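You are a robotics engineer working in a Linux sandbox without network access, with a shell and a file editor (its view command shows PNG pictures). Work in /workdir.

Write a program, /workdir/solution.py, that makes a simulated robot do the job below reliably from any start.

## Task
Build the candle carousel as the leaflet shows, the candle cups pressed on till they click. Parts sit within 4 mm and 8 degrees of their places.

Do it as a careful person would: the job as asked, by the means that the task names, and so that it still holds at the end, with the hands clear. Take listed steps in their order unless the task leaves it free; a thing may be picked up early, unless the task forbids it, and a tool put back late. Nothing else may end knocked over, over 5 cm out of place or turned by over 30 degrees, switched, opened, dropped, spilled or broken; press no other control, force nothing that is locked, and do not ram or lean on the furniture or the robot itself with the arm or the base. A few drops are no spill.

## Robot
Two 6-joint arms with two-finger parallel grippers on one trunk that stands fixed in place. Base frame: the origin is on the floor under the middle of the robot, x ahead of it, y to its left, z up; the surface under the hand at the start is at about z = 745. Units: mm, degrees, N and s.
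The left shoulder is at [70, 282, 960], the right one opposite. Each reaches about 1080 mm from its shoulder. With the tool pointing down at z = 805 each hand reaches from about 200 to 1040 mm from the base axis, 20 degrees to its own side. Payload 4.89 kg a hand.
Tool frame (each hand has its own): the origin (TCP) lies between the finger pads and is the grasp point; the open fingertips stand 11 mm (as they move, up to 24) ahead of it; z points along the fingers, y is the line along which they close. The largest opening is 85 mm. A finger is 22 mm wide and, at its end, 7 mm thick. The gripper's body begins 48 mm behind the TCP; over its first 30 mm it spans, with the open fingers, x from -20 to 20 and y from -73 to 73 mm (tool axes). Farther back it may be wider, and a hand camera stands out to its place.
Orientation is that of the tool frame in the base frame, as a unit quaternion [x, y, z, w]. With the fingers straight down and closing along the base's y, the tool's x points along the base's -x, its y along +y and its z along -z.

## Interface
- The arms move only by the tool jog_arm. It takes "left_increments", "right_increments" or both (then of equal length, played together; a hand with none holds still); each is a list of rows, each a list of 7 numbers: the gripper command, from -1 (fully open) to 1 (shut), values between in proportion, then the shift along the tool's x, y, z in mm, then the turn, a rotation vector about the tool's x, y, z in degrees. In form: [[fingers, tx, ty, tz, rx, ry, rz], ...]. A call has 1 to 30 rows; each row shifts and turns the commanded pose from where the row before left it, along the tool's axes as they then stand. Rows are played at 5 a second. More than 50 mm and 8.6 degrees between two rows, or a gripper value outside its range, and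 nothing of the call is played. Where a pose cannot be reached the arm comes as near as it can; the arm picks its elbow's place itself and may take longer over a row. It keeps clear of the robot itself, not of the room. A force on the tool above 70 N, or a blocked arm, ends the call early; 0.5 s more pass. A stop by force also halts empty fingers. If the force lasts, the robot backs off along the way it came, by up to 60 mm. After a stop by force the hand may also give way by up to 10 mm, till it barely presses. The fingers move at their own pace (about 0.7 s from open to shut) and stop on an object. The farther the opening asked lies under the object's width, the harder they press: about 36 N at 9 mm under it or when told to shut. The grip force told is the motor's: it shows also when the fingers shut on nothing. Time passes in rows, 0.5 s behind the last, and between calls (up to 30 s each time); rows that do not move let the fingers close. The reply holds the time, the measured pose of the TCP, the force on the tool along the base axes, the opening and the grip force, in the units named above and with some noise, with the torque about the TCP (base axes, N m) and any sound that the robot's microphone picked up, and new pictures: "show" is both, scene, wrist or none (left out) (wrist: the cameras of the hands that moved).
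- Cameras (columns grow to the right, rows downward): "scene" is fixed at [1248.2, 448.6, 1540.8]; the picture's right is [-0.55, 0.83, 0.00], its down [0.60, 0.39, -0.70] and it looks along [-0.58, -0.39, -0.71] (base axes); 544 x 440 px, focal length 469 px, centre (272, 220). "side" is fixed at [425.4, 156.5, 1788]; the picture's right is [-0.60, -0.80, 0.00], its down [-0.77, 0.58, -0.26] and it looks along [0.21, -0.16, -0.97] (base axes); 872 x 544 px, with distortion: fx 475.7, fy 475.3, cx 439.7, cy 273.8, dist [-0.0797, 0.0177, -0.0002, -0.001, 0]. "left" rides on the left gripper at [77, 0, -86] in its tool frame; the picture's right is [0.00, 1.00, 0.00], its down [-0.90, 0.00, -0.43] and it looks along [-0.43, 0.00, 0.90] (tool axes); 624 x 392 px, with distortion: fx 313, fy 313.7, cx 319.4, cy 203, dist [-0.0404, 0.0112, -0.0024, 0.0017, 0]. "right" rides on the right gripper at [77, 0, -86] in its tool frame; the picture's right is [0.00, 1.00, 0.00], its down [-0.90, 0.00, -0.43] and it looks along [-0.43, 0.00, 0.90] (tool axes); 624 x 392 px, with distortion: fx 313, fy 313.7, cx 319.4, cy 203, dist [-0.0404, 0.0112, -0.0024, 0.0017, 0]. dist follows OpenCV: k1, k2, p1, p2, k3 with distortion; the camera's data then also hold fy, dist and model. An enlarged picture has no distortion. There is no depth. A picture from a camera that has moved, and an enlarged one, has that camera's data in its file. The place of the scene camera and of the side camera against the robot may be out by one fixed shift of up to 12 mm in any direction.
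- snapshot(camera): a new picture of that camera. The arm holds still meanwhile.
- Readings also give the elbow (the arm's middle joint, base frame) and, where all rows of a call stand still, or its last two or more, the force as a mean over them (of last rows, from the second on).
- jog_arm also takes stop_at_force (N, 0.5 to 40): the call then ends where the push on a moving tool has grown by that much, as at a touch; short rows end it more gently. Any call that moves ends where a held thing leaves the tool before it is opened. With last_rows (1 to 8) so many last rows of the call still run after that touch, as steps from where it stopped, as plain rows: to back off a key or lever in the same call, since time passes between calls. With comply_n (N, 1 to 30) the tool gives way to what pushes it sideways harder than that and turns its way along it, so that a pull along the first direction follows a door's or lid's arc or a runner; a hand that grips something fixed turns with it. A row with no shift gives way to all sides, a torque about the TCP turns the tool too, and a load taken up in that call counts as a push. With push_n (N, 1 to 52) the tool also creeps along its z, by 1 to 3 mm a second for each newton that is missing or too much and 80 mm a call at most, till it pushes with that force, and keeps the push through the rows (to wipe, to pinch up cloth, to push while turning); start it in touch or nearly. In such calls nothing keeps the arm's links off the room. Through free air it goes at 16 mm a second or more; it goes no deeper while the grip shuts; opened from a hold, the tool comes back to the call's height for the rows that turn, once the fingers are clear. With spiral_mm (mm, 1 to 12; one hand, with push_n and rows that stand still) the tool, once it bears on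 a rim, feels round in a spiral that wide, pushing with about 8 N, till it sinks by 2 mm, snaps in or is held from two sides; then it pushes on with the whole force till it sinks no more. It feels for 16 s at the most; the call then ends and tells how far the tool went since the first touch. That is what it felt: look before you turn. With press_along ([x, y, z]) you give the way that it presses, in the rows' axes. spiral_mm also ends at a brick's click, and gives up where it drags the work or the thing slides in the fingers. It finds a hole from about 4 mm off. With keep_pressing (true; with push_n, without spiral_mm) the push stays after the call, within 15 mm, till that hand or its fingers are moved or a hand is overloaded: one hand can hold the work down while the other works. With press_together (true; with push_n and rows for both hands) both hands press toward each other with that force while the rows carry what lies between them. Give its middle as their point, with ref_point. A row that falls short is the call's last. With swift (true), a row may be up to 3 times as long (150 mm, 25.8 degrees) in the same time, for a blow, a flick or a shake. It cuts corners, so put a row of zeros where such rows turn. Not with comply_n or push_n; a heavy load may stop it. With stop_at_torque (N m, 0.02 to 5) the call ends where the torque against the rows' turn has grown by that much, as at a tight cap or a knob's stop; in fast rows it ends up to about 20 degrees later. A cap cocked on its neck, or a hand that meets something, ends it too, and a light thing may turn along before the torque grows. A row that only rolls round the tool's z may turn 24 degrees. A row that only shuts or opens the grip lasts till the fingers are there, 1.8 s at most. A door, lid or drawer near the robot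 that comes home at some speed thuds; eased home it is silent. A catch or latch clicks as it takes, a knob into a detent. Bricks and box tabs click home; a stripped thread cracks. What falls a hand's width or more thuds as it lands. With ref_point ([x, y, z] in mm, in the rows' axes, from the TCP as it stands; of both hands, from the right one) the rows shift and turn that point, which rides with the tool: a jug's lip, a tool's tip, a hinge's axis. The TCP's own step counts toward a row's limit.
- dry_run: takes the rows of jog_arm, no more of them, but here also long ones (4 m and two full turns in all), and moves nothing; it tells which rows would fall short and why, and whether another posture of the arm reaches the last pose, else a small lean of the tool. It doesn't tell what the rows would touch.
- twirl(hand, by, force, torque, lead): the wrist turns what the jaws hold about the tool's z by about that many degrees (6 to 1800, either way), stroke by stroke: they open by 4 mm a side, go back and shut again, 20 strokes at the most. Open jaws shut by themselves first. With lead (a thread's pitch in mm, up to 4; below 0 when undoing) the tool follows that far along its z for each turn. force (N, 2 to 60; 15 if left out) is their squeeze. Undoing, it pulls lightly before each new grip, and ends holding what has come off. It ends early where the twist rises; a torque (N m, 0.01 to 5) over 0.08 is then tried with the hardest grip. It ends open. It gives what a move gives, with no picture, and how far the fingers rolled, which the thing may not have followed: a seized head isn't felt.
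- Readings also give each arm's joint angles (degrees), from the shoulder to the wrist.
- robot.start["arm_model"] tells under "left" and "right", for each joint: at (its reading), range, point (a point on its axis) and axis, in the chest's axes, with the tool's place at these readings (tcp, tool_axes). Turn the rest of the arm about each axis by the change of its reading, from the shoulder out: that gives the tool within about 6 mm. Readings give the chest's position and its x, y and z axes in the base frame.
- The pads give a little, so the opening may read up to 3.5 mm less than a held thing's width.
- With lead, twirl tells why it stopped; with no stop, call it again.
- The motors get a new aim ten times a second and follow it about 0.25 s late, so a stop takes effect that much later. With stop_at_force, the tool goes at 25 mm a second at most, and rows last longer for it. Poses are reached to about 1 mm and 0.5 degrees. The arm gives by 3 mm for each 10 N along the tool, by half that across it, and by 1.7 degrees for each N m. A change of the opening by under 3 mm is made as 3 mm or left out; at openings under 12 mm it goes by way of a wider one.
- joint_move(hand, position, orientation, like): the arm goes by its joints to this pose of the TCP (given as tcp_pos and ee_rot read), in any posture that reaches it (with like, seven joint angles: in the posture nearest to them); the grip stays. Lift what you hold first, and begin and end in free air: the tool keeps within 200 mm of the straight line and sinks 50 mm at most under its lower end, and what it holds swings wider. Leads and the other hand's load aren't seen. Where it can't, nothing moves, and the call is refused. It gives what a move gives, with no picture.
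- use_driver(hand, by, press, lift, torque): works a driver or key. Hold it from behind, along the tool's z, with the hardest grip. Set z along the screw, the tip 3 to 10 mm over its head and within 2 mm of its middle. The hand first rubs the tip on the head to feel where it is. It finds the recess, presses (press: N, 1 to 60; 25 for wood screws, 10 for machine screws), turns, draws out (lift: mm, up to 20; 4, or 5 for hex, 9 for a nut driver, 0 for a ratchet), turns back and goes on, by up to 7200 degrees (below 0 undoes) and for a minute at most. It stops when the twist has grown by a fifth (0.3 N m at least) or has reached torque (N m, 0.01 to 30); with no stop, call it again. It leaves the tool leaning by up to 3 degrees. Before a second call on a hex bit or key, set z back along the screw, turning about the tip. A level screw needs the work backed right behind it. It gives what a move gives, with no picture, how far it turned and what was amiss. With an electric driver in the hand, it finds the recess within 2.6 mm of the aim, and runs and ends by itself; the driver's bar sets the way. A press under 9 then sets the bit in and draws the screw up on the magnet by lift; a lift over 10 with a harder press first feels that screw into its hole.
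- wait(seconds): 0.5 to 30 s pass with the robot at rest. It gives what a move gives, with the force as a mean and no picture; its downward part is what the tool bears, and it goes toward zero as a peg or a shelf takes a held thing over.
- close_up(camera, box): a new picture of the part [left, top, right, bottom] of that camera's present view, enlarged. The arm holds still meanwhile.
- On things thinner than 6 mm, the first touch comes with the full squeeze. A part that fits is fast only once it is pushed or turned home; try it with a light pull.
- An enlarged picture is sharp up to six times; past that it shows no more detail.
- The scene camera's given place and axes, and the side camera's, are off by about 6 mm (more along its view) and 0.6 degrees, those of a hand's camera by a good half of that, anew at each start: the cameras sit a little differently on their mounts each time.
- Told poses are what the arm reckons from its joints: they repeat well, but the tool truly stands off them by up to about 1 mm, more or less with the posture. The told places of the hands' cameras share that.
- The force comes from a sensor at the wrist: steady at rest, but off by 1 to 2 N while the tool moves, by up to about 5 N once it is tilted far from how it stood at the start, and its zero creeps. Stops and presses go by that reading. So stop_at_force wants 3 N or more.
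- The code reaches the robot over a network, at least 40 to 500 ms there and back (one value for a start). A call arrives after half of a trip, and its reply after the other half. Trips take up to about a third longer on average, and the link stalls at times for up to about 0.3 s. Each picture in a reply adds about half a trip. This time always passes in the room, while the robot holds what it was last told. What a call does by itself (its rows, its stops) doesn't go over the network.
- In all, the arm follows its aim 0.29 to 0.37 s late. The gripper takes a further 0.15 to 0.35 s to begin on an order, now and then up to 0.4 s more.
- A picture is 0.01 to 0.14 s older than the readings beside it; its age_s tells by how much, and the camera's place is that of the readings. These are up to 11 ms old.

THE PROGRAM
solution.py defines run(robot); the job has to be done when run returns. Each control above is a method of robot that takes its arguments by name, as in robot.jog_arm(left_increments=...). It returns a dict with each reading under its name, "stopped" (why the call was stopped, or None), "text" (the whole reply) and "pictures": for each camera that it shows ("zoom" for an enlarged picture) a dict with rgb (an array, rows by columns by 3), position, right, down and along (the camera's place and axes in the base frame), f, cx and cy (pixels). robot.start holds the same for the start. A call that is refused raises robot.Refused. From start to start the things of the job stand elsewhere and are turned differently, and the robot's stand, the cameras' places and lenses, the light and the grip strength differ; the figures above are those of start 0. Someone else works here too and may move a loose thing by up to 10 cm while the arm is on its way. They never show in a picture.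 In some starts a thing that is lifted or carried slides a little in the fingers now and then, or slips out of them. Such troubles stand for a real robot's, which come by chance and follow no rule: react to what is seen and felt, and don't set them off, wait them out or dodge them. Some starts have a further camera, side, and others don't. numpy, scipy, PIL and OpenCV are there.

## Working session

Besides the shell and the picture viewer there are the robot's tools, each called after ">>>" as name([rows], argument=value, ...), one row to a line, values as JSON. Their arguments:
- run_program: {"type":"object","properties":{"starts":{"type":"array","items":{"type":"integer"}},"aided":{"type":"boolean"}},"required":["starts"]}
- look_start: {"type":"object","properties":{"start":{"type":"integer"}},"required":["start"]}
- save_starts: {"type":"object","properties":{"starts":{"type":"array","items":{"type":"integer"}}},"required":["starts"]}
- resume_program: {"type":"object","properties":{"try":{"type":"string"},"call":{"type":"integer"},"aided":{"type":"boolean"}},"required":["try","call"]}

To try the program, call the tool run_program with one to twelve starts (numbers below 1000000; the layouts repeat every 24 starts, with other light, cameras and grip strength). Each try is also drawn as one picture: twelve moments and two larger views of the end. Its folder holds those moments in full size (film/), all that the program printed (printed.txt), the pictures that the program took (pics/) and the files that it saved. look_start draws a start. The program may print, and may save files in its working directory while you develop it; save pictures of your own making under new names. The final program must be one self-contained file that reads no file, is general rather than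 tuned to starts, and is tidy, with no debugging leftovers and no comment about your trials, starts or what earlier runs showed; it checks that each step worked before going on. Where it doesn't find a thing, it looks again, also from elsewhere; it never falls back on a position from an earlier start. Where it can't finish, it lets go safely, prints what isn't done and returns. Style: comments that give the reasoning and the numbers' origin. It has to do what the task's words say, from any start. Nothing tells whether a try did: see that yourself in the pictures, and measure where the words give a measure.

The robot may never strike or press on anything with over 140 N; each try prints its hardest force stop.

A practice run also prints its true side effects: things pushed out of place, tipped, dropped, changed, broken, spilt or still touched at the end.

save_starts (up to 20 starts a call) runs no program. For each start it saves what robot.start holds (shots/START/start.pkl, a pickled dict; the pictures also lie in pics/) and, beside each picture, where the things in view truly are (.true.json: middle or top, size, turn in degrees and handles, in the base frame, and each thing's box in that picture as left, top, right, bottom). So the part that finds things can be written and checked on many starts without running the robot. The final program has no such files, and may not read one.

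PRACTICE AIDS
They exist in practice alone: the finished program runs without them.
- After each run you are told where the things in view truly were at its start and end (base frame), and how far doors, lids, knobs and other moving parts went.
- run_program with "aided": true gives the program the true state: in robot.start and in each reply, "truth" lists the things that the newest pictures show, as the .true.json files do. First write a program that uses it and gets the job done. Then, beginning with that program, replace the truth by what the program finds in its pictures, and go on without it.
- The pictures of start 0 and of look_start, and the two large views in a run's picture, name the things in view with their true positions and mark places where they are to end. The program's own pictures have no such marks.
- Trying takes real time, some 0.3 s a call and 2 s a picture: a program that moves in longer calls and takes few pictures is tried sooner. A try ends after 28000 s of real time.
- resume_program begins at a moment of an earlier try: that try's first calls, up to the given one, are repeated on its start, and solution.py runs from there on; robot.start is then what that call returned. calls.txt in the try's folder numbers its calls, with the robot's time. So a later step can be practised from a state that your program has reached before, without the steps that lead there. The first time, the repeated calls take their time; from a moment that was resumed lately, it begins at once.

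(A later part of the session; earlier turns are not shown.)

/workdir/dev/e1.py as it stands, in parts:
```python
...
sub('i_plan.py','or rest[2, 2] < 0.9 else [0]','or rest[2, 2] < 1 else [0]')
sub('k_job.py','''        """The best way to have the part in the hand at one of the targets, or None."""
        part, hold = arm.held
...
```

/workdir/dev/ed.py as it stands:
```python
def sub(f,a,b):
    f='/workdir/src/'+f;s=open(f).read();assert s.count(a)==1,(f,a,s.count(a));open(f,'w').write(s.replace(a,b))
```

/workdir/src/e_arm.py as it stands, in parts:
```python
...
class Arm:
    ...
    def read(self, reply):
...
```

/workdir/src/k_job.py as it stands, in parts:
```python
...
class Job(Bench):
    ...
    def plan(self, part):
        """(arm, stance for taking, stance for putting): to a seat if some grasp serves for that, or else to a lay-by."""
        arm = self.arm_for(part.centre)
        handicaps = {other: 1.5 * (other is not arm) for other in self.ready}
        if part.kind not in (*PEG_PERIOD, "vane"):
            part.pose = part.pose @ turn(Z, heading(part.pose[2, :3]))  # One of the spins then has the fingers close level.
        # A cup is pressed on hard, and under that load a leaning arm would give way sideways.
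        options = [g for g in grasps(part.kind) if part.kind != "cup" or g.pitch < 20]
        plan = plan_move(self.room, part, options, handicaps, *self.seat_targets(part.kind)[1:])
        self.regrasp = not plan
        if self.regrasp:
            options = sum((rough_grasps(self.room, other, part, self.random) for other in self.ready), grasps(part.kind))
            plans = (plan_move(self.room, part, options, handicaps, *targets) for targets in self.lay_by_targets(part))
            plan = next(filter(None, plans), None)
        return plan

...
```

```bash
cd /workdir; cat src/h_find.py; cat dev/trace.py dev/x7.py dev/dumps.py
```

```text
# ---------------------------------------------------------------------------------------------
# Finding loose parts: colour proposes, edges decide.
# ---------------------------------------------------------------------------------------------

# Each paint's tones less the mat's, and their spread over light and shade, as measured on the parts.
# Taking off the mat's tones takes off the camera's brightness and colour cast.
PAINTS = {"teal": ((0, 0, 0), (0.35, 0.04, 0.04)),
          "white": ((0.58, 0.295, 0.012), (0.28, 0.03, 0.032)),
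          "beige": ((0.55, 0.34, -0.075), (0.4, 0.035, 0.03)),
          "brass": ((-0.05, 0.43, -0.65), (0.6, 0.2, 0.19)),
          "brown": ((-0.05, 0.5, -0.125), (0.3, 0.055, 0.06)),
          "wood": ((-0.05, 0.44, -0.22), (0.45, 0.075, 0.05)),
          "green": ((-0.32, -0.085, -0.205), (0.25, 0.05, 0.04)),
          "red": ((-0.4, 1.1, 0), (0.4, 0.24, 0.06))}  # Steel mirrors the mat and has no colour to go by.
TELLING_PAINT = {"cup": "brass", "spindle": "brass", "turntable": "white", "tree": "green", "candle": "red",
                 "hub": "brown", "vane": "beige", "finial": "brass"}

# The ways in which each part comes to rest. A vane looks nearly the same upside down, which is told apart
# from close by; it lies on its blade, leans on something, or stands on the end of its block.
ON_END = turn(Y, -90)
RESTS = {kind: [turn(Y, tilt) for tilt in tilts] for kind, tilts in
         {"cup": (0, 30, -30, 97, -97, 180), "spindle": (0, 92.7), "turntable": (0,), "tree": (0, 95, -95),
          "candle": (0, 90, -90), "hub": (0,), "finial": (0, 92, -92)}.items()}
RESTS["vane"] = [turn(Y, 8) @ turn(X, -27), turn(X, 33), turn(Y, -11) @ turn(X, 90), ON_END]


def mat_tint(views, mat, blockers):
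    """The mat's tones in the pictures of one camera."""
    points = move(mat, MAT.skin[MAT.skin[:, 5] > 0.9, :3])
    return np.median(np.vstack([sample(tones(view.rgb), view.project(points[view.sees(points, blockers)]))
                                for view in views]), 0)


@functools.lru_cache(None)
def coated(shape, paint):
    """The piece of a shape that has one paint."""
    own = shape.paint == paint
    return Shape(list(itertools.compress(shape.solids, shape.coats == paint)), [paint], shape.edges[:0], shape.skin[own], shape.paint[own])


class Evidence:
    """For one view: how much more each pixel looks like a paint than like what is known to be there."""

    def __init__(self, view, room, known):
        self.view = view
        self.tones = tones(cv2.pyrDown(view.rgb)) - view.tint.astype(np.float32)
        rows, columns = (np.arange(0, n, 2) for n in self.tones.shape[:2])
        uv = 2.0 * np.stack(np.meshgrid(columns, rows), -1).reshape(-1, 2) + 1
        floor = view.at_height(uv, room.mat[2, 3] - MAT_THICKNESS)

        def mask(inside):
            """Enlarged to the size of the tones, and grown a little, as no outline is exact."""
            grown = cv2.dilate(inside.reshape(len(rows), -1).astype(np.uint8), np.ones((3, 3)))
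            return np.kron(grown, np.ones((2, 2), np.float32))[:len(self.tones), :self.tones.shape[1]]

        local = move(inv(room.mat), floor)
        on_mat = hidden(floor, view.eye, [(MAT, room.mat)])
        beyond = np.any((local < TABLE.low) | (local > TABLE.high), 1, where=[True, True, False]) | (view.rays(uv)[:, 2] > 0)
        self.counts = 1 - mask(hidden(floor, view.eye, [*view.blockers, (room.leaflet, np.eye(4))]))
        self.backdrop = np.maximum.reduce([self.likeness("teal") * mask(on_mat), self.likeness("white") * mask(~on_mat),
                                           0.3 + 0.4 * mask(beyond)])
        for paint in PAINTS:
            covered = hidden(floor, view.eye, [(coated(shape, paint), t) for shape, t in known if paint in shape.coats])
            if covered.any():
                self.backdrop = np.maximum(self.backdrop, self.likeness(paint) * mask(covered))

    def likeness(self, *paints):
        """From 0 to 1, how much each pixel looks like one of these paints."""
        misses = [np.square((self.tones - mean) / spread) @ np.ones(3, np.float32)
                  for mean, spread in np.float32([PAINTS[paint] for paint in paints if paint in PAINTS])]
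        return 1 / (1 + (np.min(misses, 0) / 6) ** 2)

    @functools.lru_cache(24)
    def chart(self, paints):
        return cv2.merge([(self.likeness(*paints) - self.backdrop) * self.counts, self.counts])

    def at(self, paints, points):
        """The evidence at these points, from -1 to 1, and 1 where the view can tell at all."""
        return sample(self.chart(paints), self.view.project(points) / 2)


FLIP = shift(15 * Z) @ turn(X, 180)


def right_side_up(t, views, blockers):
    """A vane's pose, or the one that has it upside down if close views agree better with that."""
    shape = SHAPES["vane"]
    views = [view for view in views if view.scale(t[:3, 3]) > 3]
    if not views:
        return t
    poses = [fit(shape, guess, views, belief(1, 2), 1.2, blockers) for guess in (t, t @ FLIP)]
    return max(poses, key=lambda t: support(shape, t, views, blockers, 0.25) + 0.01 * t[2, 2])


class Sighting:
    """A part at a pose, with the share of its edges and of its colour that the views confirm."""

    def __init__(self, kind, t, edges, colour):
        self.kind, self.pose, self.edges, self.colour = kind, t, edges, colour
        self.centre = move(t, SHAPES[kind].middle)
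        self.score = edges + 0.5 * colour

    def __bool__(self):
        return bool(self.edges > 0.45 and self.score > 0.65)


def overlap(shape, t, other, other_pose, slack):
    """Whether half of one shape lies inside the other, or within `slack` mm of it."""
    if norm(move(t, shape.middle) - move(other_pose, other.middle)) > shape.radius + other.radius:
        return False
    return any(np.mean(a.distance(move(frame, b.skin[:, :3])) < slack) > 0.5
               for a, b, frame in ((shape, other, inv(t) @ other_pose), (other, shape, inv(other_pose) @ t)))


@functools.lru_cache(None)
def coloured_skin(shape):
    """Some 130 of a shape's skin points that have a colour, and its paints."""
    skin = shape.skin[np.isin(shape.paint, list(PAINTS))]
    return np.random.default_rng(0).permutation(skin)[:130], tuple(sorted(set(shape.paint)))


class Finder:
    """Looks through some views for parts; the things in `but` are not taken as known."""

    def __init__(self, room, views, but=()):
        known = room.blockers(*but)
        self.room, self.views, self.known = room, views, known
        self.evidence = functools.lru_cache(None)(lambda view: Evidence(view, room, known))
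        self.random = np.random.default_rng(1)

    def best_views(self, point):
        near = point + np.array(corners((-12, 12), (-12, 12), (-6, 6)))
        merits = [view.sees(near).mean() ** 2 * view.scale(point) for view in self.views]
        return [self.views[k] for k in np.argsort(merits)[::-1][:4] if merits[k] > 0]

    def colour(self, shape, poses, views):
        """For each pose: the evidence for the shape's paints, summed over its picture, and its mean."""
        skin, paints = coloured_skin(shape)
        points = move_each(poses, skin[:, :3]).astype(np.float32)
        total = np.zeros((len(poses), 2))
        for view in views:
            toward = np.einsum("ij,ijk->ik", unit(view.eye - points[:, 0]), poses[:, :3, :3])
            total += (np.maximum(toward @ skin[:, 3:].T, 0)[:, None] @ self.evidence(view).at(paints, points))[:, 0]
        return total[:, 0], total[:, 0] / np.maximum(total[:, 1], 3)

    def judge(self, kind, t, views=None):
        shape = SHAPES[kind]
        views = self.best_views(move(t, shape.middle)) if views is None else views
        return Sighting(kind, t, support(shape, t, views, self.known), self.colour(shape, t[None], views)[1][0])

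    def seeds(self, paint, low, high):
        """Places where the views agree on a paint, the clearest first, in a box of the mat's frame."""
        xs, ys = np.arange(low[0], high[0], 3.0), np.arange(low[1], high[1], 3.0)
        # Parts lie on the table, the mat, a stand or the base, or on a disc of the carousel.
        discs = [part.pose[:3, 3] for part in self.room.parts if part.parent and part.kind in PEG_PERIOD]
        heights = [-2, 7, 16, 26] + [disc[2] - self.room.mat[2, 3] + 13 for disc in discs]
        points = move(self.room.mat, np.stack(np.meshgrid(xs, ys, heights, indexing="ij"), -1))
        borne = points[..., 2] > self.room.floor(points)
        for k, disc in enumerate(discs, 4):
            borne[:, :, k] = norm(points[:, :, k] - disc) < 90
        total = sum((self.evidence(view).at((paint,), points) for view in self.views), np.zeros((*borne.shape, 2)))
        # Another part's paint in front of the place gives -0.3, and is not to count against it.
        layers = (total[..., 0] + 0.3 * total[..., 1]) / np.maximum(total[..., 1], 1.6) * borne
        layers = cv2.GaussianBlur(layers.astype(np.float32), (0, 0), 1.2).reshape(layers.shape)
        strength, points = layers.ravel(), points.reshape(-1, 3)
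        order = np.flatnonzero(strength > 0.36)
        order = order[np.argsort(-strength[order])]
        while len(order):
            yield points[order[0]]
            order = order[norm((points[order] - points[order[0]]) * [1, 1, 0.3]) > 14]

    def guess(self, kind, rest, seed, views):
        """The pose near one way of resting that covers the most colour round a seed, by trial and selection."""
        shape, random = SHAPES[kind], self.random
        own = shape.skin[shape.paint == TELLING_PAINT[kind], :3]
        # Round parts are listed lying both ways, so half a turn covers them.
        count, span, firm = (700, 2 * np.pi, 0.04) if kind == "vane" else (250, np.pi, 0.2)
        poses = np.tile(rest, (count, 1, 1))
        poses[:, :3, :3] = Rotation.from_euler("z", random.uniform(0, span, (count, 1))).as_matrix() @ rest[:3, :3]
        poses[:, :3, 3] = seed - np.einsum("ijk,ik->ij", poses[:, :3, :3], own[random.integers(len(own), size=count)])
        for size in shape.radius / 40 * np.array([5, 4, 3, 0, 0, 0, 0]) + [1.5, 1.2, 1, 1.5, 1, 0.7, 0]:
            feet = move_each(poses, shape.corners[::len(shape.corners) // 60 + 1])
            gap = (feet[..., 2] - self.room.floor(feet)).min(1)
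            poses[:, 2, 3] -= np.minimum(gap, 0)
            askew = angle_between(poses[:, 2, :3], rest[2, :3])
            merit = self.colour(shape, poses, views)[0]
            merit -= np.abs(merit) * (firm * (askew / 25) ** 2 + 0.002 * np.clip(gap, 0, 20))
            poses = poses[np.tile(np.argsort(-merit)[:6], 25)]
            steps = random.normal(size=(len(poses), 6)) * size * np.r_[1, 1, 0.7, np.array([1, 1, 1.5]) / max(shape.radius, 25)]
            steps[:6] = 0
            middles = move_each(poses, shape.middle[None])[:, 0]
            poses[:, :3, :3] = Rotation.from_rotvec(steps[:, 3:]).as_matrix() @ poses[:, :3, :3]
            poses[:, :3, 3] = middles + steps[:, :3] - poses[:, :3, :3] @ shape.middle
        return poses[0]

    def refine(self, kind, t, views, reach=3.0):
        """A pose fitted to the edges. The pegs of a disc are tried all round first."""
        shape = SHAPES[kind]
        if kind == "spindle" and reach > 2:  # Its colour gives only the place of its collar.
            collar = move(t, COLLAR_TOP * Z)
            turns = [turn(Z, a) @ RESTS[kind][1] for a in np.arange(0, 360, 2.5)] if t[2, 2] < 0.7 else [np.eye(4)]
            t = max((shift(collar) @ r @ shift(-COLLAR_TOP * Z) for r in turns), key=lambda t: support(shape, t, views[:2], slack=2))
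        t = fit(shape, t, views, belief(3, 8), reach, self.known)
        if kind in PEG_PERIOD:
            turns = [t @ turn(Z, a) for a in np.arange(0, PEG_PERIOD[kind], 3)]
            t = max(turns, key=lambda t: support(shape, t, views, self.known, 1.0))
            t = fit(shape, t, views, belief(2, 3), 1.5, self.known)
        if kind == "vane" and reach > 2:
            t = right_side_up(t, views, self.known)
        return self.judge(kind, t, views)

    def explain(self, kinds, seed):
        """Sightings of these kinds at a seed."""
        views = self.best_views(seed)
        guesses = [(kind, self.guess(kind, rest, seed, views)) for kind in kinds for rest in RESTS[kind]]
        covers = [self.colour(SHAPES[kind], t[None], views)[1][0] for kind, t in guesses]
        guesses = [guess for guess, cover in zip(guesses, covers) if cover > max(0.2, 0.6 * max(covers))]
        seen = [self.refine(kind, t, views) for kind, t in guesses]
        if all(s.edges < 0.6 for s in seen):  # The colour of a squat part tells where it is, but hardly which way it points.
            for kind, t in guesses:
                shape = SHAPES[kind]
                if shape.radius < 20 and abs(t[2, 2]) < 0.95:
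                    turns = [turn_about(move(t, shape.middle), Z, a) @ t for a in range(0, 360, 15)]
                    seen.append(self.refine(kind, max(turns, key=lambda t: support(shape, t, views[:2], slack=1.8)), views))
        return seen

    def find(self, wanted, low, high):
        """The best sightings in a box of the mat's frame; `wanted` tells how many of each kind at most."""
        seen = []
        for paint in sorted({TELLING_PAINT[kind] for kind in wanted}):
            # Cup and finial are both brass, so either is tried against the other.
            kinds = [kind for kind in KIT if TELLING_PAINT[kind] == paint and (kind in wanted or kind != "spindle")]
            fresh = (seed for seed in self.seeds(paint, low, high) if not any(
                s.edges > 0.6 and SHAPES[s.kind].distance(move(inv(s.pose), seed[None]))[0] < 9 for s in seen))
            for seed in itertools.islice(fresh, 4 + 3 * sum(wanted.get(kind, 0) for kind in kinds)):
                seen += filter(None, self.explain(kinds, seed))
        chosen = []
        for s in sorted(seen, key=lambda s: -s.score):
            taken = [(*other, 1) for other in self.known] + [(SHAPES[c.kind], c.pose, 5) for c in chosen]
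            if (sum(c.kind == s.kind for c in chosen) < wanted.get(s.kind, 0)
                    and not any(overlap(SHAPES[s.kind], s.pose, *other) for other in taken)):
                chosen.append(s)
        return chosen
# ---- development tracing (not part of the final program)
import pickle, time, traceback
np.set_printoptions(precision=1,suppress=True,linewidth=200)
LOG=open('log.txt','w');T0=time.time();CLOCK=[0];DEPTH=[0];NV=[0]
def log(*a): print('%5.0f %4.0f'%(CLOCK[0],time.process_time()),' '*DEPTH[0],*a,file=LOG,flush=True)
def P(t): return f"{t[:3,3]}{np.degrees(rotvec(t))}"
def D(a,b): return offset(a,b)*[1,1,1,57.3,57.3,57.3]
def N(p): return f"{p.kind}{p.centre.round().astype(int)}t{angle_between(p.pose[:3,2],Z):.0f}"
def packv(v): return dict(jpg=cv2.imencode('.jpg',v.rgb,[cv2.IMWRITE_JPEG_QUALITY,95])[1],camera=v.camera,told=v.told,f=v.f,centre=v.centre,tool=v.tool,tint=v.tint,opening=getattr(v,'opening',0),held=getattr(v,'held',None))
def state(job):
    r=job.room;ix={id(p):k for k,p in enumerate(r.parts)}
    return dict(mat=r.mat,leaflet=r.leaflet.corners,clutter=r.clutter,parts=[(p.kind,p.pose,ix.get(id(p.parent)),p.seat) for p in r.parts],
        arms=[dict(name=a.name,at=a.at,aim=a.aim,mount=a.mount,bias=a.bias,tint=a.tint,opening=a.opening,asked=a.asked,ready=a in job.ready,active=a is job.active,way_out=a.way_out,
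        held=a.held and (a.held[0].kind,a.held[1],a.grasp.width,a.grasp.opening,a.held[0].pose)) for a in job.arms],regrasp=job.regrasp)
def dump(tag,job,views=(),**k):
    NV[0]+=1;pickle.dump(dict(tag=tag,state=state(job),views=[packv(v) for v in views],**k),open('d%03d_%s.pkl'%(NV[0],tag),'wb'));return 'd%03d'%NV[0]
def patch(cls,name):
    def deco(f):
        old=getattr(cls,name)
        def new(*a,**k): return f(old,*a,**k)
        setattr(cls,name,new)
    return deco
def nest(cls,name,desc=lambda *a,**k:''):
    @patch(cls,name)
    def _(old,*a,**k):
        log('>',name,desc(*a,**k));DEPTH[0]+=1
        try: return old(*a,**k)
        except (Setback,Impasse) as e:
            if not getattr(e,'told',0): e.told=1;log('!!',type(e).__name__,e)
            raise
        finally: DEPTH[0]-=1
NCALL=[0]
@patch(Arm,'read')
def _(old,a,reply):
    old(a,reply);CLOCK[0]=reply.get('clock',0)
    extra=[l[:110] for l in a.text.split('\n') if not l.startswith(('left_','right_','chest','clock','left joints','right joints','stops so','hardest','head pan')) and l.strip() and 'as was asked' not in l]
    if extra and CLOCK[0]>0: log('   TEXT',' / '.join(extra))
@patch(Arm,'look')
def _(old,a,points=None):
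    v=old(a,points);v.opening=a.opening;v.held=a.held and (a.held[0].kind,a.held[1]);return v
@patch(Arm,'creep')
def _(old,a,goal,force=8.,step=5.):
    r=old(a,goal,force,step)
    if not r or step<5: log('creep',force,r,'off',D(a.at,goal),'F',a.force,'w',a.opening)
    return r
@patch(Arm,'go')
def _(old,a,goal,step=40.,**k):
    r=old(a,goal,step,**k)
    if step<5 and not k: log('go',r,'off',D(a.at,goal)[:3],'F',a.force,'w',a.opening)
    return r
@patch(Bench,'travel')
def _(old,j,arm,goal,opening=None):
    r=old(j,arm,goal,opening)
    if not r: log('no route',arm.name,P(arm.aim),'->',P(goal),dump('route',j,goal=goal,opening=opening))
    return r
@patch(Bench,'views_of')
def _(old,j,arm,points,count,*a,**k):
    r=old(j,arm,points,count,*a,**k)
    if len(r)<count: log('views',len(r),'of',count)
    return r
@patch(Bench,'calibrate')
def _(old,j,arm):
    old(j,arm);log('calibrated',arm.name,arm in j.ready,P(arm.mount),'bias',arm.bias,'base',P(j.base.pose))
@patch(Bench,'review')
def _(old,j,views,low,high,doubted=None):
    before={p:(N(p),p.pose) for p in j.loose()};d=dump('review',j,views,low=low,high=high,doubted=doubted and j.room.parts.index(doubted));old(j,views,low,high,doubted)
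    log('review',d,len(views),'gone',[v[0] for p,v in before.items() if p not in j.room.parts],'new',[N(p) for p in j.room.parts if p not in before and not p.parent and p is not j.base],
        'moved',[(N(p),D(p.pose,v[1]).round().tolist()) for p,v in before.items() if p in j.room.parts and np.max(np.abs(D(p.pose,v[1]))/[1,1,1,2,2,2])>2.5],'missing',j.missing())
@patch(Bench,'follow')
def _(old,j,thing,views,reach=3.):
    t=thing.pose;r=old(j,thing,views,reach)
    log('follow',thing.kind,r,D(thing.pose,t),'yaw %.0f'%heading((inv(j.base.pose)@thing.pose)[:3,0]),'' if r else dump('follow',j,views,thing=j.room.parts.index(thing)));return r
_sits=Bench.sits
def sits_(kind,t,seat):
    r=_sits(kind,t,seat)
    if norm(t[:3,3]-seat[:3,3])<15: log('sits',kind,r,P(inv(seat)@t))
    return r
Bench.sits=staticmethod(sits_)
@patch(Job,'check_hold')
def _(old,j,arm,*a):
    h=arm.held[1];v=old(j,arm,*a);w=View.__new__(View);w.__dict__={**v.__dict__,'blockers':v.blockers[:1]};p=arm.held[0]
    log('hold',D(arm.held[1],h),'sup %.2f'%support(p.shape,v.tool@arm.held[1],[w],slack=.35),'w',arm.opening,dump('hold',j,[v],was=h));return v
_plan=plan_move
def plan_move(room,part,options,handicaps,targets,*more):
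    t=time.process_time();r=_plan(room,part,options,handicaps,targets,*more)
    if r:
        g=r[1].grasp;log('plan',N(part),r[0].name,'ROUGH'*g.rough,'close',inv(g.hold)[:3,1],'dir',inv(g.hold)[:3,2],'cost %.1f'%g.cost,'tip',move(inv(g.hold),[0,0,fingertip(g.width)]),'w %.1f'%g.width,g.opening,'tilts %.0f %.0f'%tuple(angle_between(s.tool[:3,2],-Z) for s in r[1:]),'target',r[2].target,'of',len(targets),'%.1fs'%(time.process_time()-t))
    else: log('NO PLAN',N(part),len(targets),'%.1fs'%(time.process_time()-t))
    return r
_rsu=right_side_up
def right_side_up(t,views,blockers):
    r=_rsu(t,views,blockers)
    if np.dot(r[:3,2],t[:3,2])<0: log('flip',t[:3,3],'to tilt %.0f'%angle_between(r[:3,2],Z))
    return r
nest(Job,'fetch',lambda j,k:k+' '+dump('fetch',j)+' call %d'%NCALL[0]);nest(Job,'insert',lambda j,a:a.name+' '+dump('insert',j)+' call %d'%NCALL[0]);nest(Job,'put_down',lambda j,a:dump('put',j)+' call %d'%NCALL[0])
nest(Job,'recover',lambda j,s:str(s));nest(Bench,'inspect');nest(Bench,'search',lambda j,k:k);nest(Bench,'scan',lambda j,p,r,d=None:f'{p} {r}');nest(Bench,'get_bearings');nest(Bench,'find_base');nest(Job,'finish')
@patch(Bench,'verify')
def _(old,j,part):
    r=old(j,part);log('verified' if r else 'NOT VERIFIED',N(part));return r
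class Counting:
    def __init__(s,r): s.r=r;s.start=r.start;s.Refused=r.Refused
    def __getattr__(s,k):
        f=getattr(s.r,k)
        def g(*a,**kw): NCALL[0]+=1;return f(*a,**kw)
        return g
_run=run
def run(robot):
    pickle.dump({k:v for k,v in robot.start.items() if k in ('arm_model','chest position','chest axes')},open('start.pkl','wb'))
    try: _run(Counting(robot))
    except Exception: log(traceback.format_exc());print(traceback.format_exc()[-600:])
    log('END real %.0f'%(time.time()-T0))
# ---- practice only: let go of parts on purpose, to test the recovery
RND=[None];DROP=[None];RATE=0.22
@patch(Job,'pick')
def _(old,j,arm,part,stance):
    if RND[0] is None: RND[0]=np.random.default_rng(int(abs(j.base.pose[0,3]*1000))%100000)
    DROP[0]=RND[0].uniform(30,650) if RND[0].random()<RATE else None
    return old(j,arm,part,stance)
@patch(Arm,'jog')
def _(old,a,path,opening=None,**k):
    if not a.held or DROP[0] is None: return old(a,path,opening,**k)
    pts=np.array([t[:3,3] for t in [a.aim,*path]]);run=np.cumsum(norm(np.diff(pts,axis=0)))
    if run[-1]<DROP[0]:
        DROP[0]-=run[-1];return old(a,path,opening,**k)
    n=max(int(np.searchsorted(run,DROP[0]))-2,0);DROP[0]=None
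    if n and not old(a,path[:n],opening,**k): return False
    lost,a.held=a.held[0],None
    old(a,path[n:n+4],a.opening+10,**k);old(a,[a.aim]*3);old(a,[a.aim]*3,0)
    log('INJECTED',lost.kind,a.at[:3,3])
    raise Setback(f"a {lost.kind} has slipped out of the fingers", a.at[:3, 3])
from lib import *
from fake import Fake
def N(p): return f"{p.kind}{p.centre.round().astype(int)}t{angle_between(p.pose[:3,2],Z):.0f}"
def P(t): return f"{t[:3,3].round(1)}{np.degrees(rotvec(t)).round(1)}"
def DD(a,b): return (offset(a,b)*[1,1,1,57.3,57.3,57.3]).round(1)
def rundir(run): return sorted(glob.glob(f'/workdir/runs/{run}' if '_' in str(run) else f'/workdir/runs/*_start{run}'))[-1]
def unview(d):
    c=d['told'];rgb=cv2.imdecode(d['jpg'],1)
    v=View(dict(rgb=rgb,position=c[:3,3],right=c[:3,0],down=c[:3,1],along=c[:3,2],f=d['f'],cx=d['centre'][0],cy=d['centre'][1]));v.camera=d['camera'];v.tool=d['tool'];v.tint=d['tint']
    v.blockers=[(fingers(round(d['opening'])),v.tool)]+([(SHAPES[d['held'][0]],v.tool@d['held'][1])] if d['held'] else []);return v
def ld(run,n):
    """-> job, views, dump"""
    rd=rundir(run);D=pickle.load(open(glob.glob(f'{rd}/d{n:03d}_*.pkl')[0],'rb'));S=D['state'];s=int(rd.split('start')[-1].split('_')[0])
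    j=Job.__new__(Job);r=Fake(s%24)
    if os.path.exists(rd+'/start.pkl'): r.start.update(pickle.load(open(rd+'/start.pkl','rb')))
    j.arms=[Arm(r,h) for h in ('left','right')];j.room=room=Room(j.arms,S['mat']);j.random=np.random.default_rng(2)
    room.leaflet=hull('white',S['leaflet'],50);room.clutter=S['clutter']
    room.parts=[Thing(k,getshape(k),t) for k,t,_,_ in S['parts']]
    for p,(_,_,par,seat) in zip(room.parts,S['parts']): p.parent=None if par is None else room.parts[par];p.seat=seat
    j.base=room.parts[0];j.ready=[];j.active=None;j.regrasp=S['regrasp']
    for a,d in zip(j.arms,S['arms']):
        for k in ('at','aim','mount','bias','tint','opening','asked','way_out'): setattr(a,k,d[k])
        r.r[a.name+'_tcp_pos']=a.aim[:3,3]-a.bias;r.r[a.name+'_ee_rot']=Rotation.from_matrix(a.aim[:3,:3]).as_quat();r.r[a.name+'_grip_width']=a.opening
        if d['ready']: j.ready.append(a)
        if d['active']: j.active=a
        if d['held']: k,h,w,o,t=d['held'];a.held=(Thing(k,SHAPES[k],t),h);a.grasp=Grasp(h,w,o)
    return j,[unview(v) for v in D['views']],D
def show(j,views,out,items=None,cols=2,k=1,raw=False):
    ims=[]
    for v in views:
        if raw: ims.append(overlay(v,[],k=k));continue
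        its=items if items is not None else j.room.blockers()
        im=overlay(v,its,blockers=(),k=k)
        ims.append(im)
    while len(ims)%cols: ims.append(np.zeros_like(ims[0]))
    h,w=ims[0].shape[:2];ims=[cv2.resize(i,(w,h)) for i in ims]
    cv2.imwrite('/workdir/tmp/'+out,np.vstack([np.hstack(ims[i:i+cols]) for i in range(0,len(ims),cols)]))
```

```bash
cd /workdir; cat dev/t41.py dev/t35.py dev/fake.py dev/lib.py dev/t25.py; cat src/c_parts.py
```

```text
from dumps import *
for a in sys.argv[1:]:
    r,n,kind=a.split(':');j,v,D=ld(r,int(n));room=j.room
    for part in j.loose(kind):
        if norm((part.centre-j.base.centre)[:2])>150: continue
        print(a,N(part),'near',[N(p) for p in room.things(part) if norm(p.centre-part.centre)<60])
        for arm in j.ready:
            t0=time.time();opts=rough_grasps(room,arm,part,j.random);t1=time.time()-t0
            if not opts: print('  no rough');continue
            S=Stances(room,arm,part,opts,[part.pose]);n0=np.isfinite(S.totals).any(1).sum();res=cheapest([S])
            print('  ',arm.name,len(opts),'%.1fs'%t1,n0,'take',res and res[0],'left',np.isfinite(S.totals).any(1).sum(),'tested',len(S.found), [(bool(s.retreat is not None)) for s in S.found.values()][:12])
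            for g in opts[:3]:
                tool=part.pose@inv(g.hold);print('     ',g.width.round(1),g.opening,tool[:3,2].round(2),[(t.kind,room.gaps(arm,tool[None],g.opening,things=[t])[0].round(1)) for t in room.things(part) if room.gaps(arm,tool[None],g.opening,things=[t])[0]<4])
# kinematic dry run of the whole build, with perfect sight
from sets import *
import lib
TR=[];EV=[];WHAT=['']
def jog(s,path,opening=None,**o):
    if opening is not None:
        s.asked=opening
        s.opening=opening if opening>0 or not getattr(s,'next_w',0) else s.next_w
    if s.held:
        pts=np.array([t[:3,3] for t in [s.aim,*path]])
        for a,b in zip(pts,pts[1:]): TR.append((*(a+b)/2,norm(b-a),WHAT[0]))
    s.rows=getattr(s,'rows',0)+len(path)
    s.at=s.aim=path[-1];return True
Arm.jog=jog
Arm.look=lambda s,p=None:None
lib.fit=lambda shape,g,*a,**k:g
lib.visible_edges=lambda *a,**k:([],[])
Bench.review=lambda *a,**k:None
Bench.follow=lambda *a,**k:True
Job.check_hold=lambda *a,**k:None
def ver(j,part):
    parent=part.parent;points = part.outline(12) if parent is j.base else np.vstack([part.outline(), parent.outline()])
    v=j.views_of(j.arm_for(part.centre),points,2,[part,parent])
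    if len(v)<2: EV.append('verify views %d %s'%(len(v),part.kind))
    return True
Bench.verify=ver
Bench.inspect=lambda j:True
Bench.get_bearings=lambda j:None
def ph(j,arm,home,depth): arm.go(home@inv(arm.held[1]));return True
Job.push_home=ph
_pick=Job.pick
def pick(j,arm,part,st):
    WHAT[0]='lift';arm.next_w=st.grasp.width
    try: _pick(j,arm,part,st)
    finally: arm.next_w=0
Job.pick=pick
_ins=Job.insert
def ins(j,a): WHAT[0]='insert';return _ins(j,a)
Job.insert=ins
_put=Job.put_down
def put(j,arm):
    WHAT[0]='put';part=arm.held[0];was=move(inv(j.room.mat),arm.at[:3,3]);_put(j,arm);room=j.room
    if arm.held: return
    t=part.pose;kind=part.kind
    EV.append('put %s %s->%s'%(kind,was[:2].round(),move(inv(room.mat),part.centre)[:2].round()))
    rest=None
    if kind=='vane':
        roll=np.degrees(np.arctan2(t[2,1],t[2,2]));rest=RESTS['vane'][0] if -55<roll<45 else turn(Y,-9)@turn(X,90*np.sign(roll)) if -125<roll<115 else RESTS['vane'][0]@turn(X,180)
        rest=turn(Z,heading(t[:3,0]))@rest
    elif t[2,2]>0.85: rest=np.eye(4)
    if rest is not None: c=part.centre;part.pose=shift(c-move(rest,part.shape.middle))@rest
    part.pose=shift((room.mat[2,3]-move(part.pose,part.shape.corners)[:,2].min())*Z)@part.pose
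Job.put_down=put
_vo=Bench.views_of
def vo(j,arm,points,count,*a,**k):
    r=_vo(j,arm,points,count,*a,**k)
    if len(r)<min(count,2): EV.append('views %d/%d held %s'%(len(r),count,arm.held and arm.held[0].kind))
    return r
Bench.views_of=vo
def go(j,name):
    TR.clear();EV.clear();t0=time.time();room=j.room;j.active=j.ready[0]
    for a in j.arms:
        t=heading(room.mat[:3,3]-a.kin.shoulder)*.3;a.at=a.aim=shift(a.kin.shoulder*[1,1,0]+ring(370,t,1080))@leaning(0,0,t);a.force=np.zeros(3);a.way_out=None
    lib.print=lambda *a:EV.append(' '.join(map(str,a)))
    try: j.build();j.finish()
    except Impasse as e: EV.append('IMPASSE %s %s'%(e,j.lacking()))
    P_=np.array([r[:4] for r in TR]);w=np.array([r[4] for r in TR]);L=move(inv(room.mat),P_[:,:3]);d=L[:,0]+195
    risk=np.exp(-np.maximum(d,0)/(10+.25*L[:,2]))*P_[:,3]
    print(name,'loaded %.0f mm, risk %.0f (%s), min edge %.0f, rows %d, %.0fs'%(P_[:,3].sum(),risk.sum(),' '.join('%s %.0f'%(k,risk[w==k].sum()) for k in ('lift','insert','put')),d[w!='lift'].min(),sum(getattr(a,'rows',0) for a in j.arms),time.time()-t0),'|',' ; '.join(EV));sys.stdout.flush()
if __name__=='__main__':
    for s in map(int,sys.argv[1:]): go(layout(s),s)
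# a kinematic stand-in for the robot: no pictures worth anything
from lib import *
class Fake:
    class Refused(Exception): pass
    def __init__(s,n):
        s.start=pickle.load(open(f'/workdir/shots/{n}/start.pkl','rb'));s.r=dict(s.start);s.r['stopped']=None;s.r['text']='';s.rows=0
    def jog_arm(s,**k):
        for h in ('left','right'):
            if h+'_increments' in k:
                t=pose(Rotation.from_quat(s.r[h+'_ee_rot']).as_matrix(),s.r[h+'_tcp_pos'])
                for r in k[h+'_increments']:
                    assert norm(np.array(r[1:4]))<=50 and norm(np.array(r[4:]))<=8.6,r
                    t=t@pose(cv2.Rodrigues(np.radians(r[4:]))[0],r[1:4]);s.rows+=1
                s.r[h+'_ee_rot']=Rotation.from_matrix(t[:3,:3]).as_quat();s.r[h+'_tcp_pos']=t[:3,3];s.r[h+'_grip_width']=(1-r[0])*42.5
        return s.r
    def close_up(s,camera,box):
        t=pose(Rotation.from_quat(s.r[camera+'_ee_rot']).as_matrix(),s.r[camera+'_tcp_pos'])@CAMERA
        return {**s.r,'pictures':{'zoom':dict(rgb=np.full((388,624,3),99,np.uint8),position=t[:3,3],right=t[:3,0],down=t[:3,1],along=t[:3,2],f=600,cx=312,cy=194)}}
if __name__=='__main__':
    os.chdir('/workdir/tmp')
    for f in sys.argv[2:]: exec(compile(open('/workdir/dev/'+f).read(),f,'exec'),globals())
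    r=Fake(int(sys.argv[1]));t0=time.time();run(r);print('rows',r.rows,time.time()-t0);print(open('log.txt').read())
import sys,os,pickle,glob,time
sys.path.insert(0,'/workdir');sys.path.insert(0,'/workdir/dev')
for _f in sorted(glob.glob('/workdir/src/*.py')):
    exec(compile(open(_f).read(),_f,'exec'),globals())
from mont import mont
from util import truth,matframe
np.set_printoptions(precision=2,suppress=True,linewidth=170)
def overlay(view,items,crop=None,blockers=(),k=1,gamma=0.7):
    im=(255*(view.rgb[...,::-1]/255.)**gamma).astype(np.uint8)
    if k!=1: im=cv2.resize(im,None,fx=k,fy=k,interpolation=cv2.INTER_CUBIC)
    im=np.ascontiguousarray(im)
    for shape,t in items:
        e,w=visible_edges(shape,t,view,blockers)
        if not len(e): continue
        a=view.project(move(t,e[:,:3]-0.3*e[:,3:6]));b=view.project(move(t,e[:,:3]+0.3*e[:,3:6]))
        for p,q,ww in zip(a,b,w):
            cv2.line(im,tuple((((p+.5)*k-.5)*16).astype(int).tolist()),tuple((((q+.5)*k-.5)*16).astype(int).tolist()),(0,255,255) if ww==1 else (255,0,255),1,cv2.LINE_AA,4)
    return im
def undist(p):
    if p.get('dist') is None or not np.any(p['dist']): return p
    K=np.array([[p['f'],0,p['cx']],[0,p.get('fy',p['f']),p['cy']],[0,0,1.]]);K2=K.copy();K2[1,1]=p['f']
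    return {**p,'rgb':cv2.undistort(p['rgb'],K,np.array(p['dist']),None,K2),'dist':None}
def mkview(d):
    c=d['told'];v=View(dict(rgb=d['rgb'],position=c[:3,3],right=c[:3,0],down=c[:3,1],along=c[:3,2],f=d['f'],cx=d['centre'][0],cy=d['centre'][1]));v.camera=d['camera'];return v
def getshape(k): return BASE if k=='base' else SHAPES[k]
def unpack(x):
    if isinstance(x,dict) and 'rgb' in x:
        v=mkview(x);v.tool=x['tool'];v.blockers=[(fingers(round(x.get('opening',0))),v.tool)] if v.tool is not None else [];return v
    if isinstance(x,list): return [unpack(y) for y in x]
    return x
def load(run): return {k:unpack(v) for k,v in pickle.load(open(glob.glob(f'/workdir/runs/*{run}/dump.pkl')[-1],'rb')).items()}
def recal(D):
    for h in ('left','right'):
        if ('cal',h) in D:
            vs,own,m,b=D['cal',h]
            for v in vs: v.camera=v.told
            m1,b1=fit_mount(D['mat']@BASE_ON_MAT,3,vs)
            for v in D['leaf']+sum(D['tiles'],[]):
                if np.allclose(v.told@m,v.camera,atol=1e-6): v.camera=v.told@m1
            D['cal',h]=(vs,own,m1,b1);D['base']=b1
    return D
KIND={'chime candle':'candle','fir tree':'tree','fan hub':'hub','fan vane':'vane','finial':'finial','spindle':'spindle','turntable':'turntable'}
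RUNS=[96,100,102,106,110,111,113,114,117]
def scene(s):
    D=recal(load(f'start{s}'));vs=sum(D['tiles'],[]);T=matframe(s)
    mat=shift([*D['base'][:2,3],754.4])@turn(Z,heading(T[:3,0]))@inv(BASE_ON_MAT)
    room=Room([],mat);room.parts.append(Thing('base',BASE,D['base']));room.leaflet=find_leaflet(D['leaf'],mat)
    for h in ('left','right'):
        if ('cal',h) in D:
            tint=mat_tint(D['cal',h][0],mat,room.blockers())
            for v in vs+D['cal',h][0]:
                if np.allclose(v.told@D['cal',h][2],v.camera,atol=1e-6): v.tint=tint
    return room,vs,D
def tcentre(kind,t): return move(t,SHAPES[kind].middle-[0,0,3*(kind=='candle')])
def compare(s,found):
    tr=truth(s);out=[]
    for o in tr:
        k=KIND[o['name']];c=[f for f in found if f.kind==k];f=min(c,key=lambda f:norm(tcentre(k,f.pose)-o['centre']),default=None)
        d=norm(tcentre(k,f.pose)-o['centre']) if f is not None else 999
        if d>10: out.append(f"MISSING {k} {o['centre']} tilt {o['tilt']}");continue
        tilt=angle_between(f.pose[:3,2],Z);dt=min(abs(tilt-o['tilt']),abs(180-tilt-o['tilt']) if k=='vane' else 999)
        if d>2.5 or dt>5 or f.edges<.65: out.append(f"poor {k} d {d:.1f} tilt {tilt:.0f}/{o['tilt']} e {f.edges:.2f} c {f.colour:.2f}")
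    out.append('cups '+' '.join(f"({angle_between(f.pose[:3,2],Z):.0f}deg z{f.centre[2]:.0f} e{f.edges:.2f} c{f.colour:.2f})" for f in found if f.kind=='cup'))
    return out
from sets import *
def G(plan):
    g=plan[1].grasp;b=inv(g.hold)
    return f"{plan[0].name[0]} {'ROUGH'*g.rough} w{g.width:.1f}/{g.opening} dir{b[:3,2].round(1)} tip{move(b,[0,0,fingertip(g.width)]).round(0)} c{g.cost:.1f} tilts "+'%.0f %.0f'%tuple(angle_between(s.tool[:3,2],-Z) for s in plan[1:])
def dry(j,kinds,verbose=1):
    room=j.room;j.active=None
    for a in j.arms:
        t=heading(room.mat[:3,3]-a.kin.shoulder)*.3;a.at=a.aim=shift(a.kin.shoulder*[1,1,0]+ring(370,t,1080))@leaning(0,0,t)
    stat={}
    for kind in SEATS:
      while kind in j.lacking():
        if not j.loose(kind): print('none',kind);break
        part=min(j.loose(kind),key=lambda p:(p.tries,-p.centre[2]));t0=time.time();arm=j.arm_for(part.centre)
        seats,poses,pen=j.seat_targets(kind)
        if kind not in kinds: j.mount(part,*seats[0]);room.set_pose(part,poses[0]);continue
        part.tries+=1;part.n=getattr(part,'n',0)+1
        plan=j.plan(part);how='stage' if j.regrasp else 'direct'
        if not plan or part.n>4:
            print('  NO PLAN' if not plan else '  LOOP',N(part),part.pose[2,:3].round(2),'%.1fs'%(time.time()-t0));stat['none']=stat.get('none',0)+1
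            if part.tries>1 or part.n>4: j.mount(part,*seats[0]);room.set_pose(part,seat_pose(kind,*seats[0]))
            continue
        g=plan[1].grasp;stat[how]=stat.get(how,0)+1;part.tries=0
        if verbose>1 or verbose and (how!='direct' or time.time()-t0>5): print('  ',how,N(part),G(plan),'tgt',seats[plan[2].target][1] if how=='direct' else plan[2].tool[:2,3].round(),'%.1fs'%(time.time()-t0))
        part.pose=plan[2].tool@g.hold
        if how=='stage':
            t=part.pose;low=move(t,part.shape.corners)[:,2].min()-room.mat[2,3]
            if kind=='vane':
                roll=np.degrees(np.arctan2(t[2,1],t[2,2]));rest=RESTS['vane'][0] if -55<roll<45 else turn(Y,-9)@turn(X,90*np.sign(roll)) if -125<roll<115 else RESTS['vane'][0]@turn(X,180)
                if verbose: print('        -> roll %.0f drop %.0f'%(roll,low))
                r=turn(Z,heading(t[:3,0]))@rest;c=part.centre;part.pose=shift(c-move(r,part.shape.middle))@r
            part.pose=shift((room.mat[2,3]-move(part.pose,part.shape.corners)[:,2].min())*Z)@part.pose
        if how=='direct': j.mount(part,*seats[plan[2].target])
    print('  ',stat)
if __name__=='__main__':
    kinds=sys.argv[2].split(',') if sys.argv[2]!='all' else list(SEATS)
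    for s in map(int,sys.argv[3:]):
        print('==',s);dry(layout(s),kinds,int(sys.argv[1]));sys.stdout.flush()


# ---------------------------------------------------------------------------------------------
# The kit, the workplace and the gripper. Sizes were measured in enlarged pictures. A part's
# origin is the middle of its underside, as it sits in the carousel, with z up.
# ---------------------------------------------------------------------------------------------

def peg(colour, radius, foot, top):
    return lathe(colour, [(0, foot), (radius, foot), (radius, top - 1), (radius - 1, top), (0, top)])


def tab(foot):
    """The flat peg that takes a vane: 7.5 x 4 mm, 12 high, tapered at the top."""
    return hull("wood", corners((-3.75, 3.75), (-2, 2), (foot, foot + 10))
                + corners((-2.9, 2.9), (-1.2, 1.2), [foot + 11.6]))


def make_vane():
    """A block with an upright slot, and a blade along x that is pitched by 28 degrees."""
    block = box("beige", (-7.55, 7.55), (-5.55, 5.55), (0, 15))
    mouths = []
    for z, normal, x, y in ((15, Z, 4.05, 2.1), (0, -Z, 4.8, 2.9)):  # The lower mouth has a lead-in.
        rim = np.array([(x, y, z), (-x, y, z), (-x, -y, z), (x, -y, z)])
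        mouths += [edge_rows(along(a, b, 1.0), unit(b - a), normal, normal, 1)
                   for a, b in zip(rim, np.roll(rim, 1, 0))]
    block = Shape(block.solids, block.coats, np.vstack([block.edges, *mouths]), block.skin, block.paint)
    outline = [(7.55, 5.2), (53.9, 17), (56.8, 16.7), (59.3, 15.1), (63.2, 8.9), (65.2, 2.9)]
    blade = hull("beige", [p for x, y in outline for p in corners([x], (-y, y), (-0.85, 0.85))])
    return block + blade.placed(shift(8 * Z) @ turn(X, 28))


PIN_CIRCLE, PEG_CIRCLE, TAB_CIRCLE = 74.0, 33.0, 37.0
BASE_TOP, BUSH_TOP, COLLAR_TOP = 17.9, 39.8, 27.3
SOCKET = [(2.6, 1.4), (4, 0)]  # The chamfered mouth of the hole that goes over a 5 mm peg.

BASE = join([
    lathe("brown", [(0, 0), (93, 0), (93, 10.7), (88, 13.4), (88, BASE_TOP), (0, BASE_TOP)], 3),
    lathe("brass", [(0, BASE_TOP), (8.95, BASE_TOP), (8.95, 38.8), (7.95, BUSH_TOP), (4.1, BUSH_TOP),
                    (2.7, 38.4), (2.7, BASE_TOP)]),
    around(peg("brass", 2.92, BASE_TOP, 23.8), PIN_CIRCLE, 3)])

SHAPES = {
    "cup": lathe("brass", [(3, 1.4), (4.4, 0), (12.45, 0), (12.45, 4.9), (10.5, 7.05), (10.5, 21), (8.7, 21),
                           (7.25, 19.3), (7.25, 9), (0, 9)]),
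    "spindle": lathe("steel", [(0, 0), (1.5, 0), (2.5, 1.5), (2.5, 137), (1, 140), (0, 140)])
    + lathe("brass", [(2.5, 24.2), (7.95, 24.2), (7.95, COLLAR_TOP), (2.5, COLLAR_TOP)]),
    "turntable": lathe("white", [*SOCKET, (46, 0), (46.9, 1), (46.9, 5), (45.9, 6), (9, 6), (9, 23), (8, 24),
                                 (2.6, 24), (2.6, 2)], 2) + around(peg("wood", 2.4, 6, 14.9), PEG_CIRCLE, 3),
    "tree": lathe("wood", [*SOCKET, (8.5, 0), (8.5, 12), (0, 12)])
    + lathe("green", [(8.5, 12), (10.9, 12), (10.9, 20), (8, 24.3), (9.7, 24.9), (5.2, 34.1), (7.1, 34.9),
                      (0.55, 49), (0, 49)]),
    "candle": lathe("red", [(0, 0), (5.9, 0), (6.95, 1.1), (6.95, 45.9), (2.95, 54.9), (0.8, 56), (0, 56)])
    + lathe("white", [(0, 56), (0.8, 56), (0.8, 61.8), (0, 61.8)]),
    "hub": join([lathe("brown", [*SOCKET, (45, 0), (45.85, 0.9), (45.85, 5), (44.9, 6), (9.9, 6), (9.9, 23.5),
                                 (9.4, 24), (2.4, 24)], 2),
                 peg("brass", 2.4, 24, 32), around(tab(6), TAB_CIRCLE, 6)]),
    "vane": make_vane(),
    "finial": lathe("brass", [*SOCKET, (8.3, 0), (9, 0.7), (9, 11), (4.65, 14.1), (7.25, 19.2), (0.55, 32), (0, 32)]),
}

KIT = {"cup": 3, "spindle": 1, "turntable": 1, "tree": 3, "candle": 3, "hub": 1, "vane": 6, "finial": 1}
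PEG_PERIOD = {"turntable": 120, "hub": 60}

RING = lathe("wood", [(7.3, 0), (14.2, 0), (14.2, 10), (8.3, 10), (7.3, 9), (7.3, 0)])
STAND = box("wood", (-9, 9), (-8, 8), (0, 10)) + tab(10)
HOLDER = lathe("wood", [(0, 0), (9.5, 0), (9.5, 18), (4, 18), (4, 0)])

# The workplace, in the frame of the cutting mat: the origin is the middle of its top, x points away
# from the robot. The empty stands and rings are fixed to the mat; the table stands between two walls.
MAT_THICKNESS = 9.0
TABLE_HEIGHT = 745.0
BASE_ON_MAT = shift([20, 0, 0])
MAT = box("teal", (-150, 150), (-420, 420), (-MAT_THICKNESS, 0), 6)
FIXTURES = ([(RING, shift([-35, y, 0])) for y in (135, 185, 235)]
            + [(STAND, shift([45, side * y, 0])) for side in (-1, 1) for y in (150, 220, 290)]
            + [(HOLDER, shift([-25, -135, 0]))])
TABLE = box("white", (-195, 700), (-590, 570), (-50, -MAT_THICKNESS), 100)
WALLS = join([box("white", (-1500, 900), (-900, -582), (-800, 1200), 200),
              box("white", (-420, 900), (558, 900), (-800, 1200), 200),
              box("white", (-1500, -420), (650, 900), (-800, 1200), 200)])


def fingertip(opening):
    """How far the fingertips stand ahead of the TCP; they swing on links 57.2 mm long."""
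    return -33 + np.sqrt(57.2 ** 2 - (opening / 2 - 5.5) ** 2)


PAD = box("black", (-11, 11), (0, 7.5), (-38, 0), 3)
FINGER = join([PAD, hull("black", corners((-7.5, 7.5), [7.5], (-2, -38)) + corners((-7.5, 7.5), [14], (-6, -38)), 3)])
PALM = join([box("black", (-19.5, 19.5), (-42, 42), (-100, -48), 6),
             lathe("black", [(0, -200), (40, -200), (40, -95), (0, -95)], 8),
             box("black", (66, 98), (-16, 16), (-119, -82), 6),  # the camera
             box("black", (35, 70), (-10, 10), (-122, -95), 6),  # its stalk
             box("black", (-57, -28), (-22, 22), (-123, -84), 6)])


@functools.lru_cache(None)
def fingers(opening):
    """Both fingers with their links, in the tool's frame."""
    y, z = opening / 2, fingertip(opening)
    links = [(y, z - 38), (y + 17, z - 35), (y + 33, z - 44), (y + 33, z - 52),
             (65 + opening / 12, -68 - opening / 4), (58, -80 - opening / 6), (8, -60)]
    side = FINGER.placed(shift([0, y, z])) + hull("black", [(x, *p) for p in links for x in (-19.5, 19.5)], 4)
    return side + side.placed(turn(Z, 180))


@functools.lru_cache(None)
def gripper(opening):
    return fingers(opening) + PALM
```

```bash
cd /workdir/dev; python3 - <<'EOF'
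from ed import sub
sub('k_job.py','''        self.regrasp = not plan
        if self.regrasp:
''','''        for other in self.ready:
            other.regrasp = not plan
        if not plan:
''')
def rep(f,a,b):
    s=open(f).read();assert a in s,(f,a);open(f,'w').write(s.replace(a,b))
rep('trace.py',"regrasp=job.regrasp)","regrasp=job.active and job.active.regrasp)")
rep('dumps.py',"j.base=room.parts[0];j.ready=[];j.active=None;j.regrasp=S['regrasp']","j.base=room.base=room.parts[0];j.ready=[];j.active=None")
rep('dumps.py',"if d['active']: j.active=a","if d['active']: j.active=a;a.out=True;a.regrasp=S['regrasp']")
rep('t25.py',"j.regrasp","j.ready[0].regrasp")
rep('t35.py',"j.active=j.ready[0]\n","j.active=j.ready[0];j.active.out=True\n")
EOF
cat sets.py; grep -n "regrasp" ../src/*; export OMP_NUM_THREADS=1 OPENBLAS_NUM_THREADS=1
```

```text
from dumps import *
SETS={}
for d in sorted(glob.glob('/workdir/runs/01[789]_*')):
    f=glob.glob(d+'/d*_final.pkl')
    if f: SETS[int(d.split('start')[-1])]=(os.path.basename(d),int(os.path.basename(f[0])[1:4]))
for s in (1,3,19,22): SETS[s]=('016_start%d'%s,2)
def layout(s): return ld(*SETS[s])[0]
def check(s,j):
    out=[]
    for o in truth(s):
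        k=KIND[o['name']];c=[p for p in j.room.parts if p.kind==k];f=min(c,key=lambda f:norm(tcentre(k,f.pose)-o['centre']),default=None)
        d=norm(tcentre(k,f.pose)-o['centre']) if f is not None else 999
        if d>10: out.append(f"MISSING {k} {o['centre']} tilt {o['tilt']}");continue
        tilt=angle_between(f.pose[:3,2],Z)
        if d>2.2 or abs(tilt-o['tilt'])>4: out.append(f"poor {N(f)} d {d:.1f} true tilt {o['tilt']}")
    return out
if __name__=='__main__':
    for s in sorted(SETS):
        j=layout(s);print(s,j.missing(),check(s,j),'cups',[N(p) for p in j.loose('cup') if angle_between(p.pose[:3,2],Z)>6])
../src/e_arm.py:146:        self.regrasp = False  # whether the thing is to be put down again
../src/e_arm.py:186:        self.held, self.narrowest, self.regrasp = held, 1.0, True
../src/k_job.py:48:            other.regrasp = not plan
../src/k_job.py:197:            arm.regrasp, part.tries = True, 0
../src/k_job.py:285:                elif self.active.held and (self.active.regrasp or self.active.held[0].kind != next(iter(lacking))):
```

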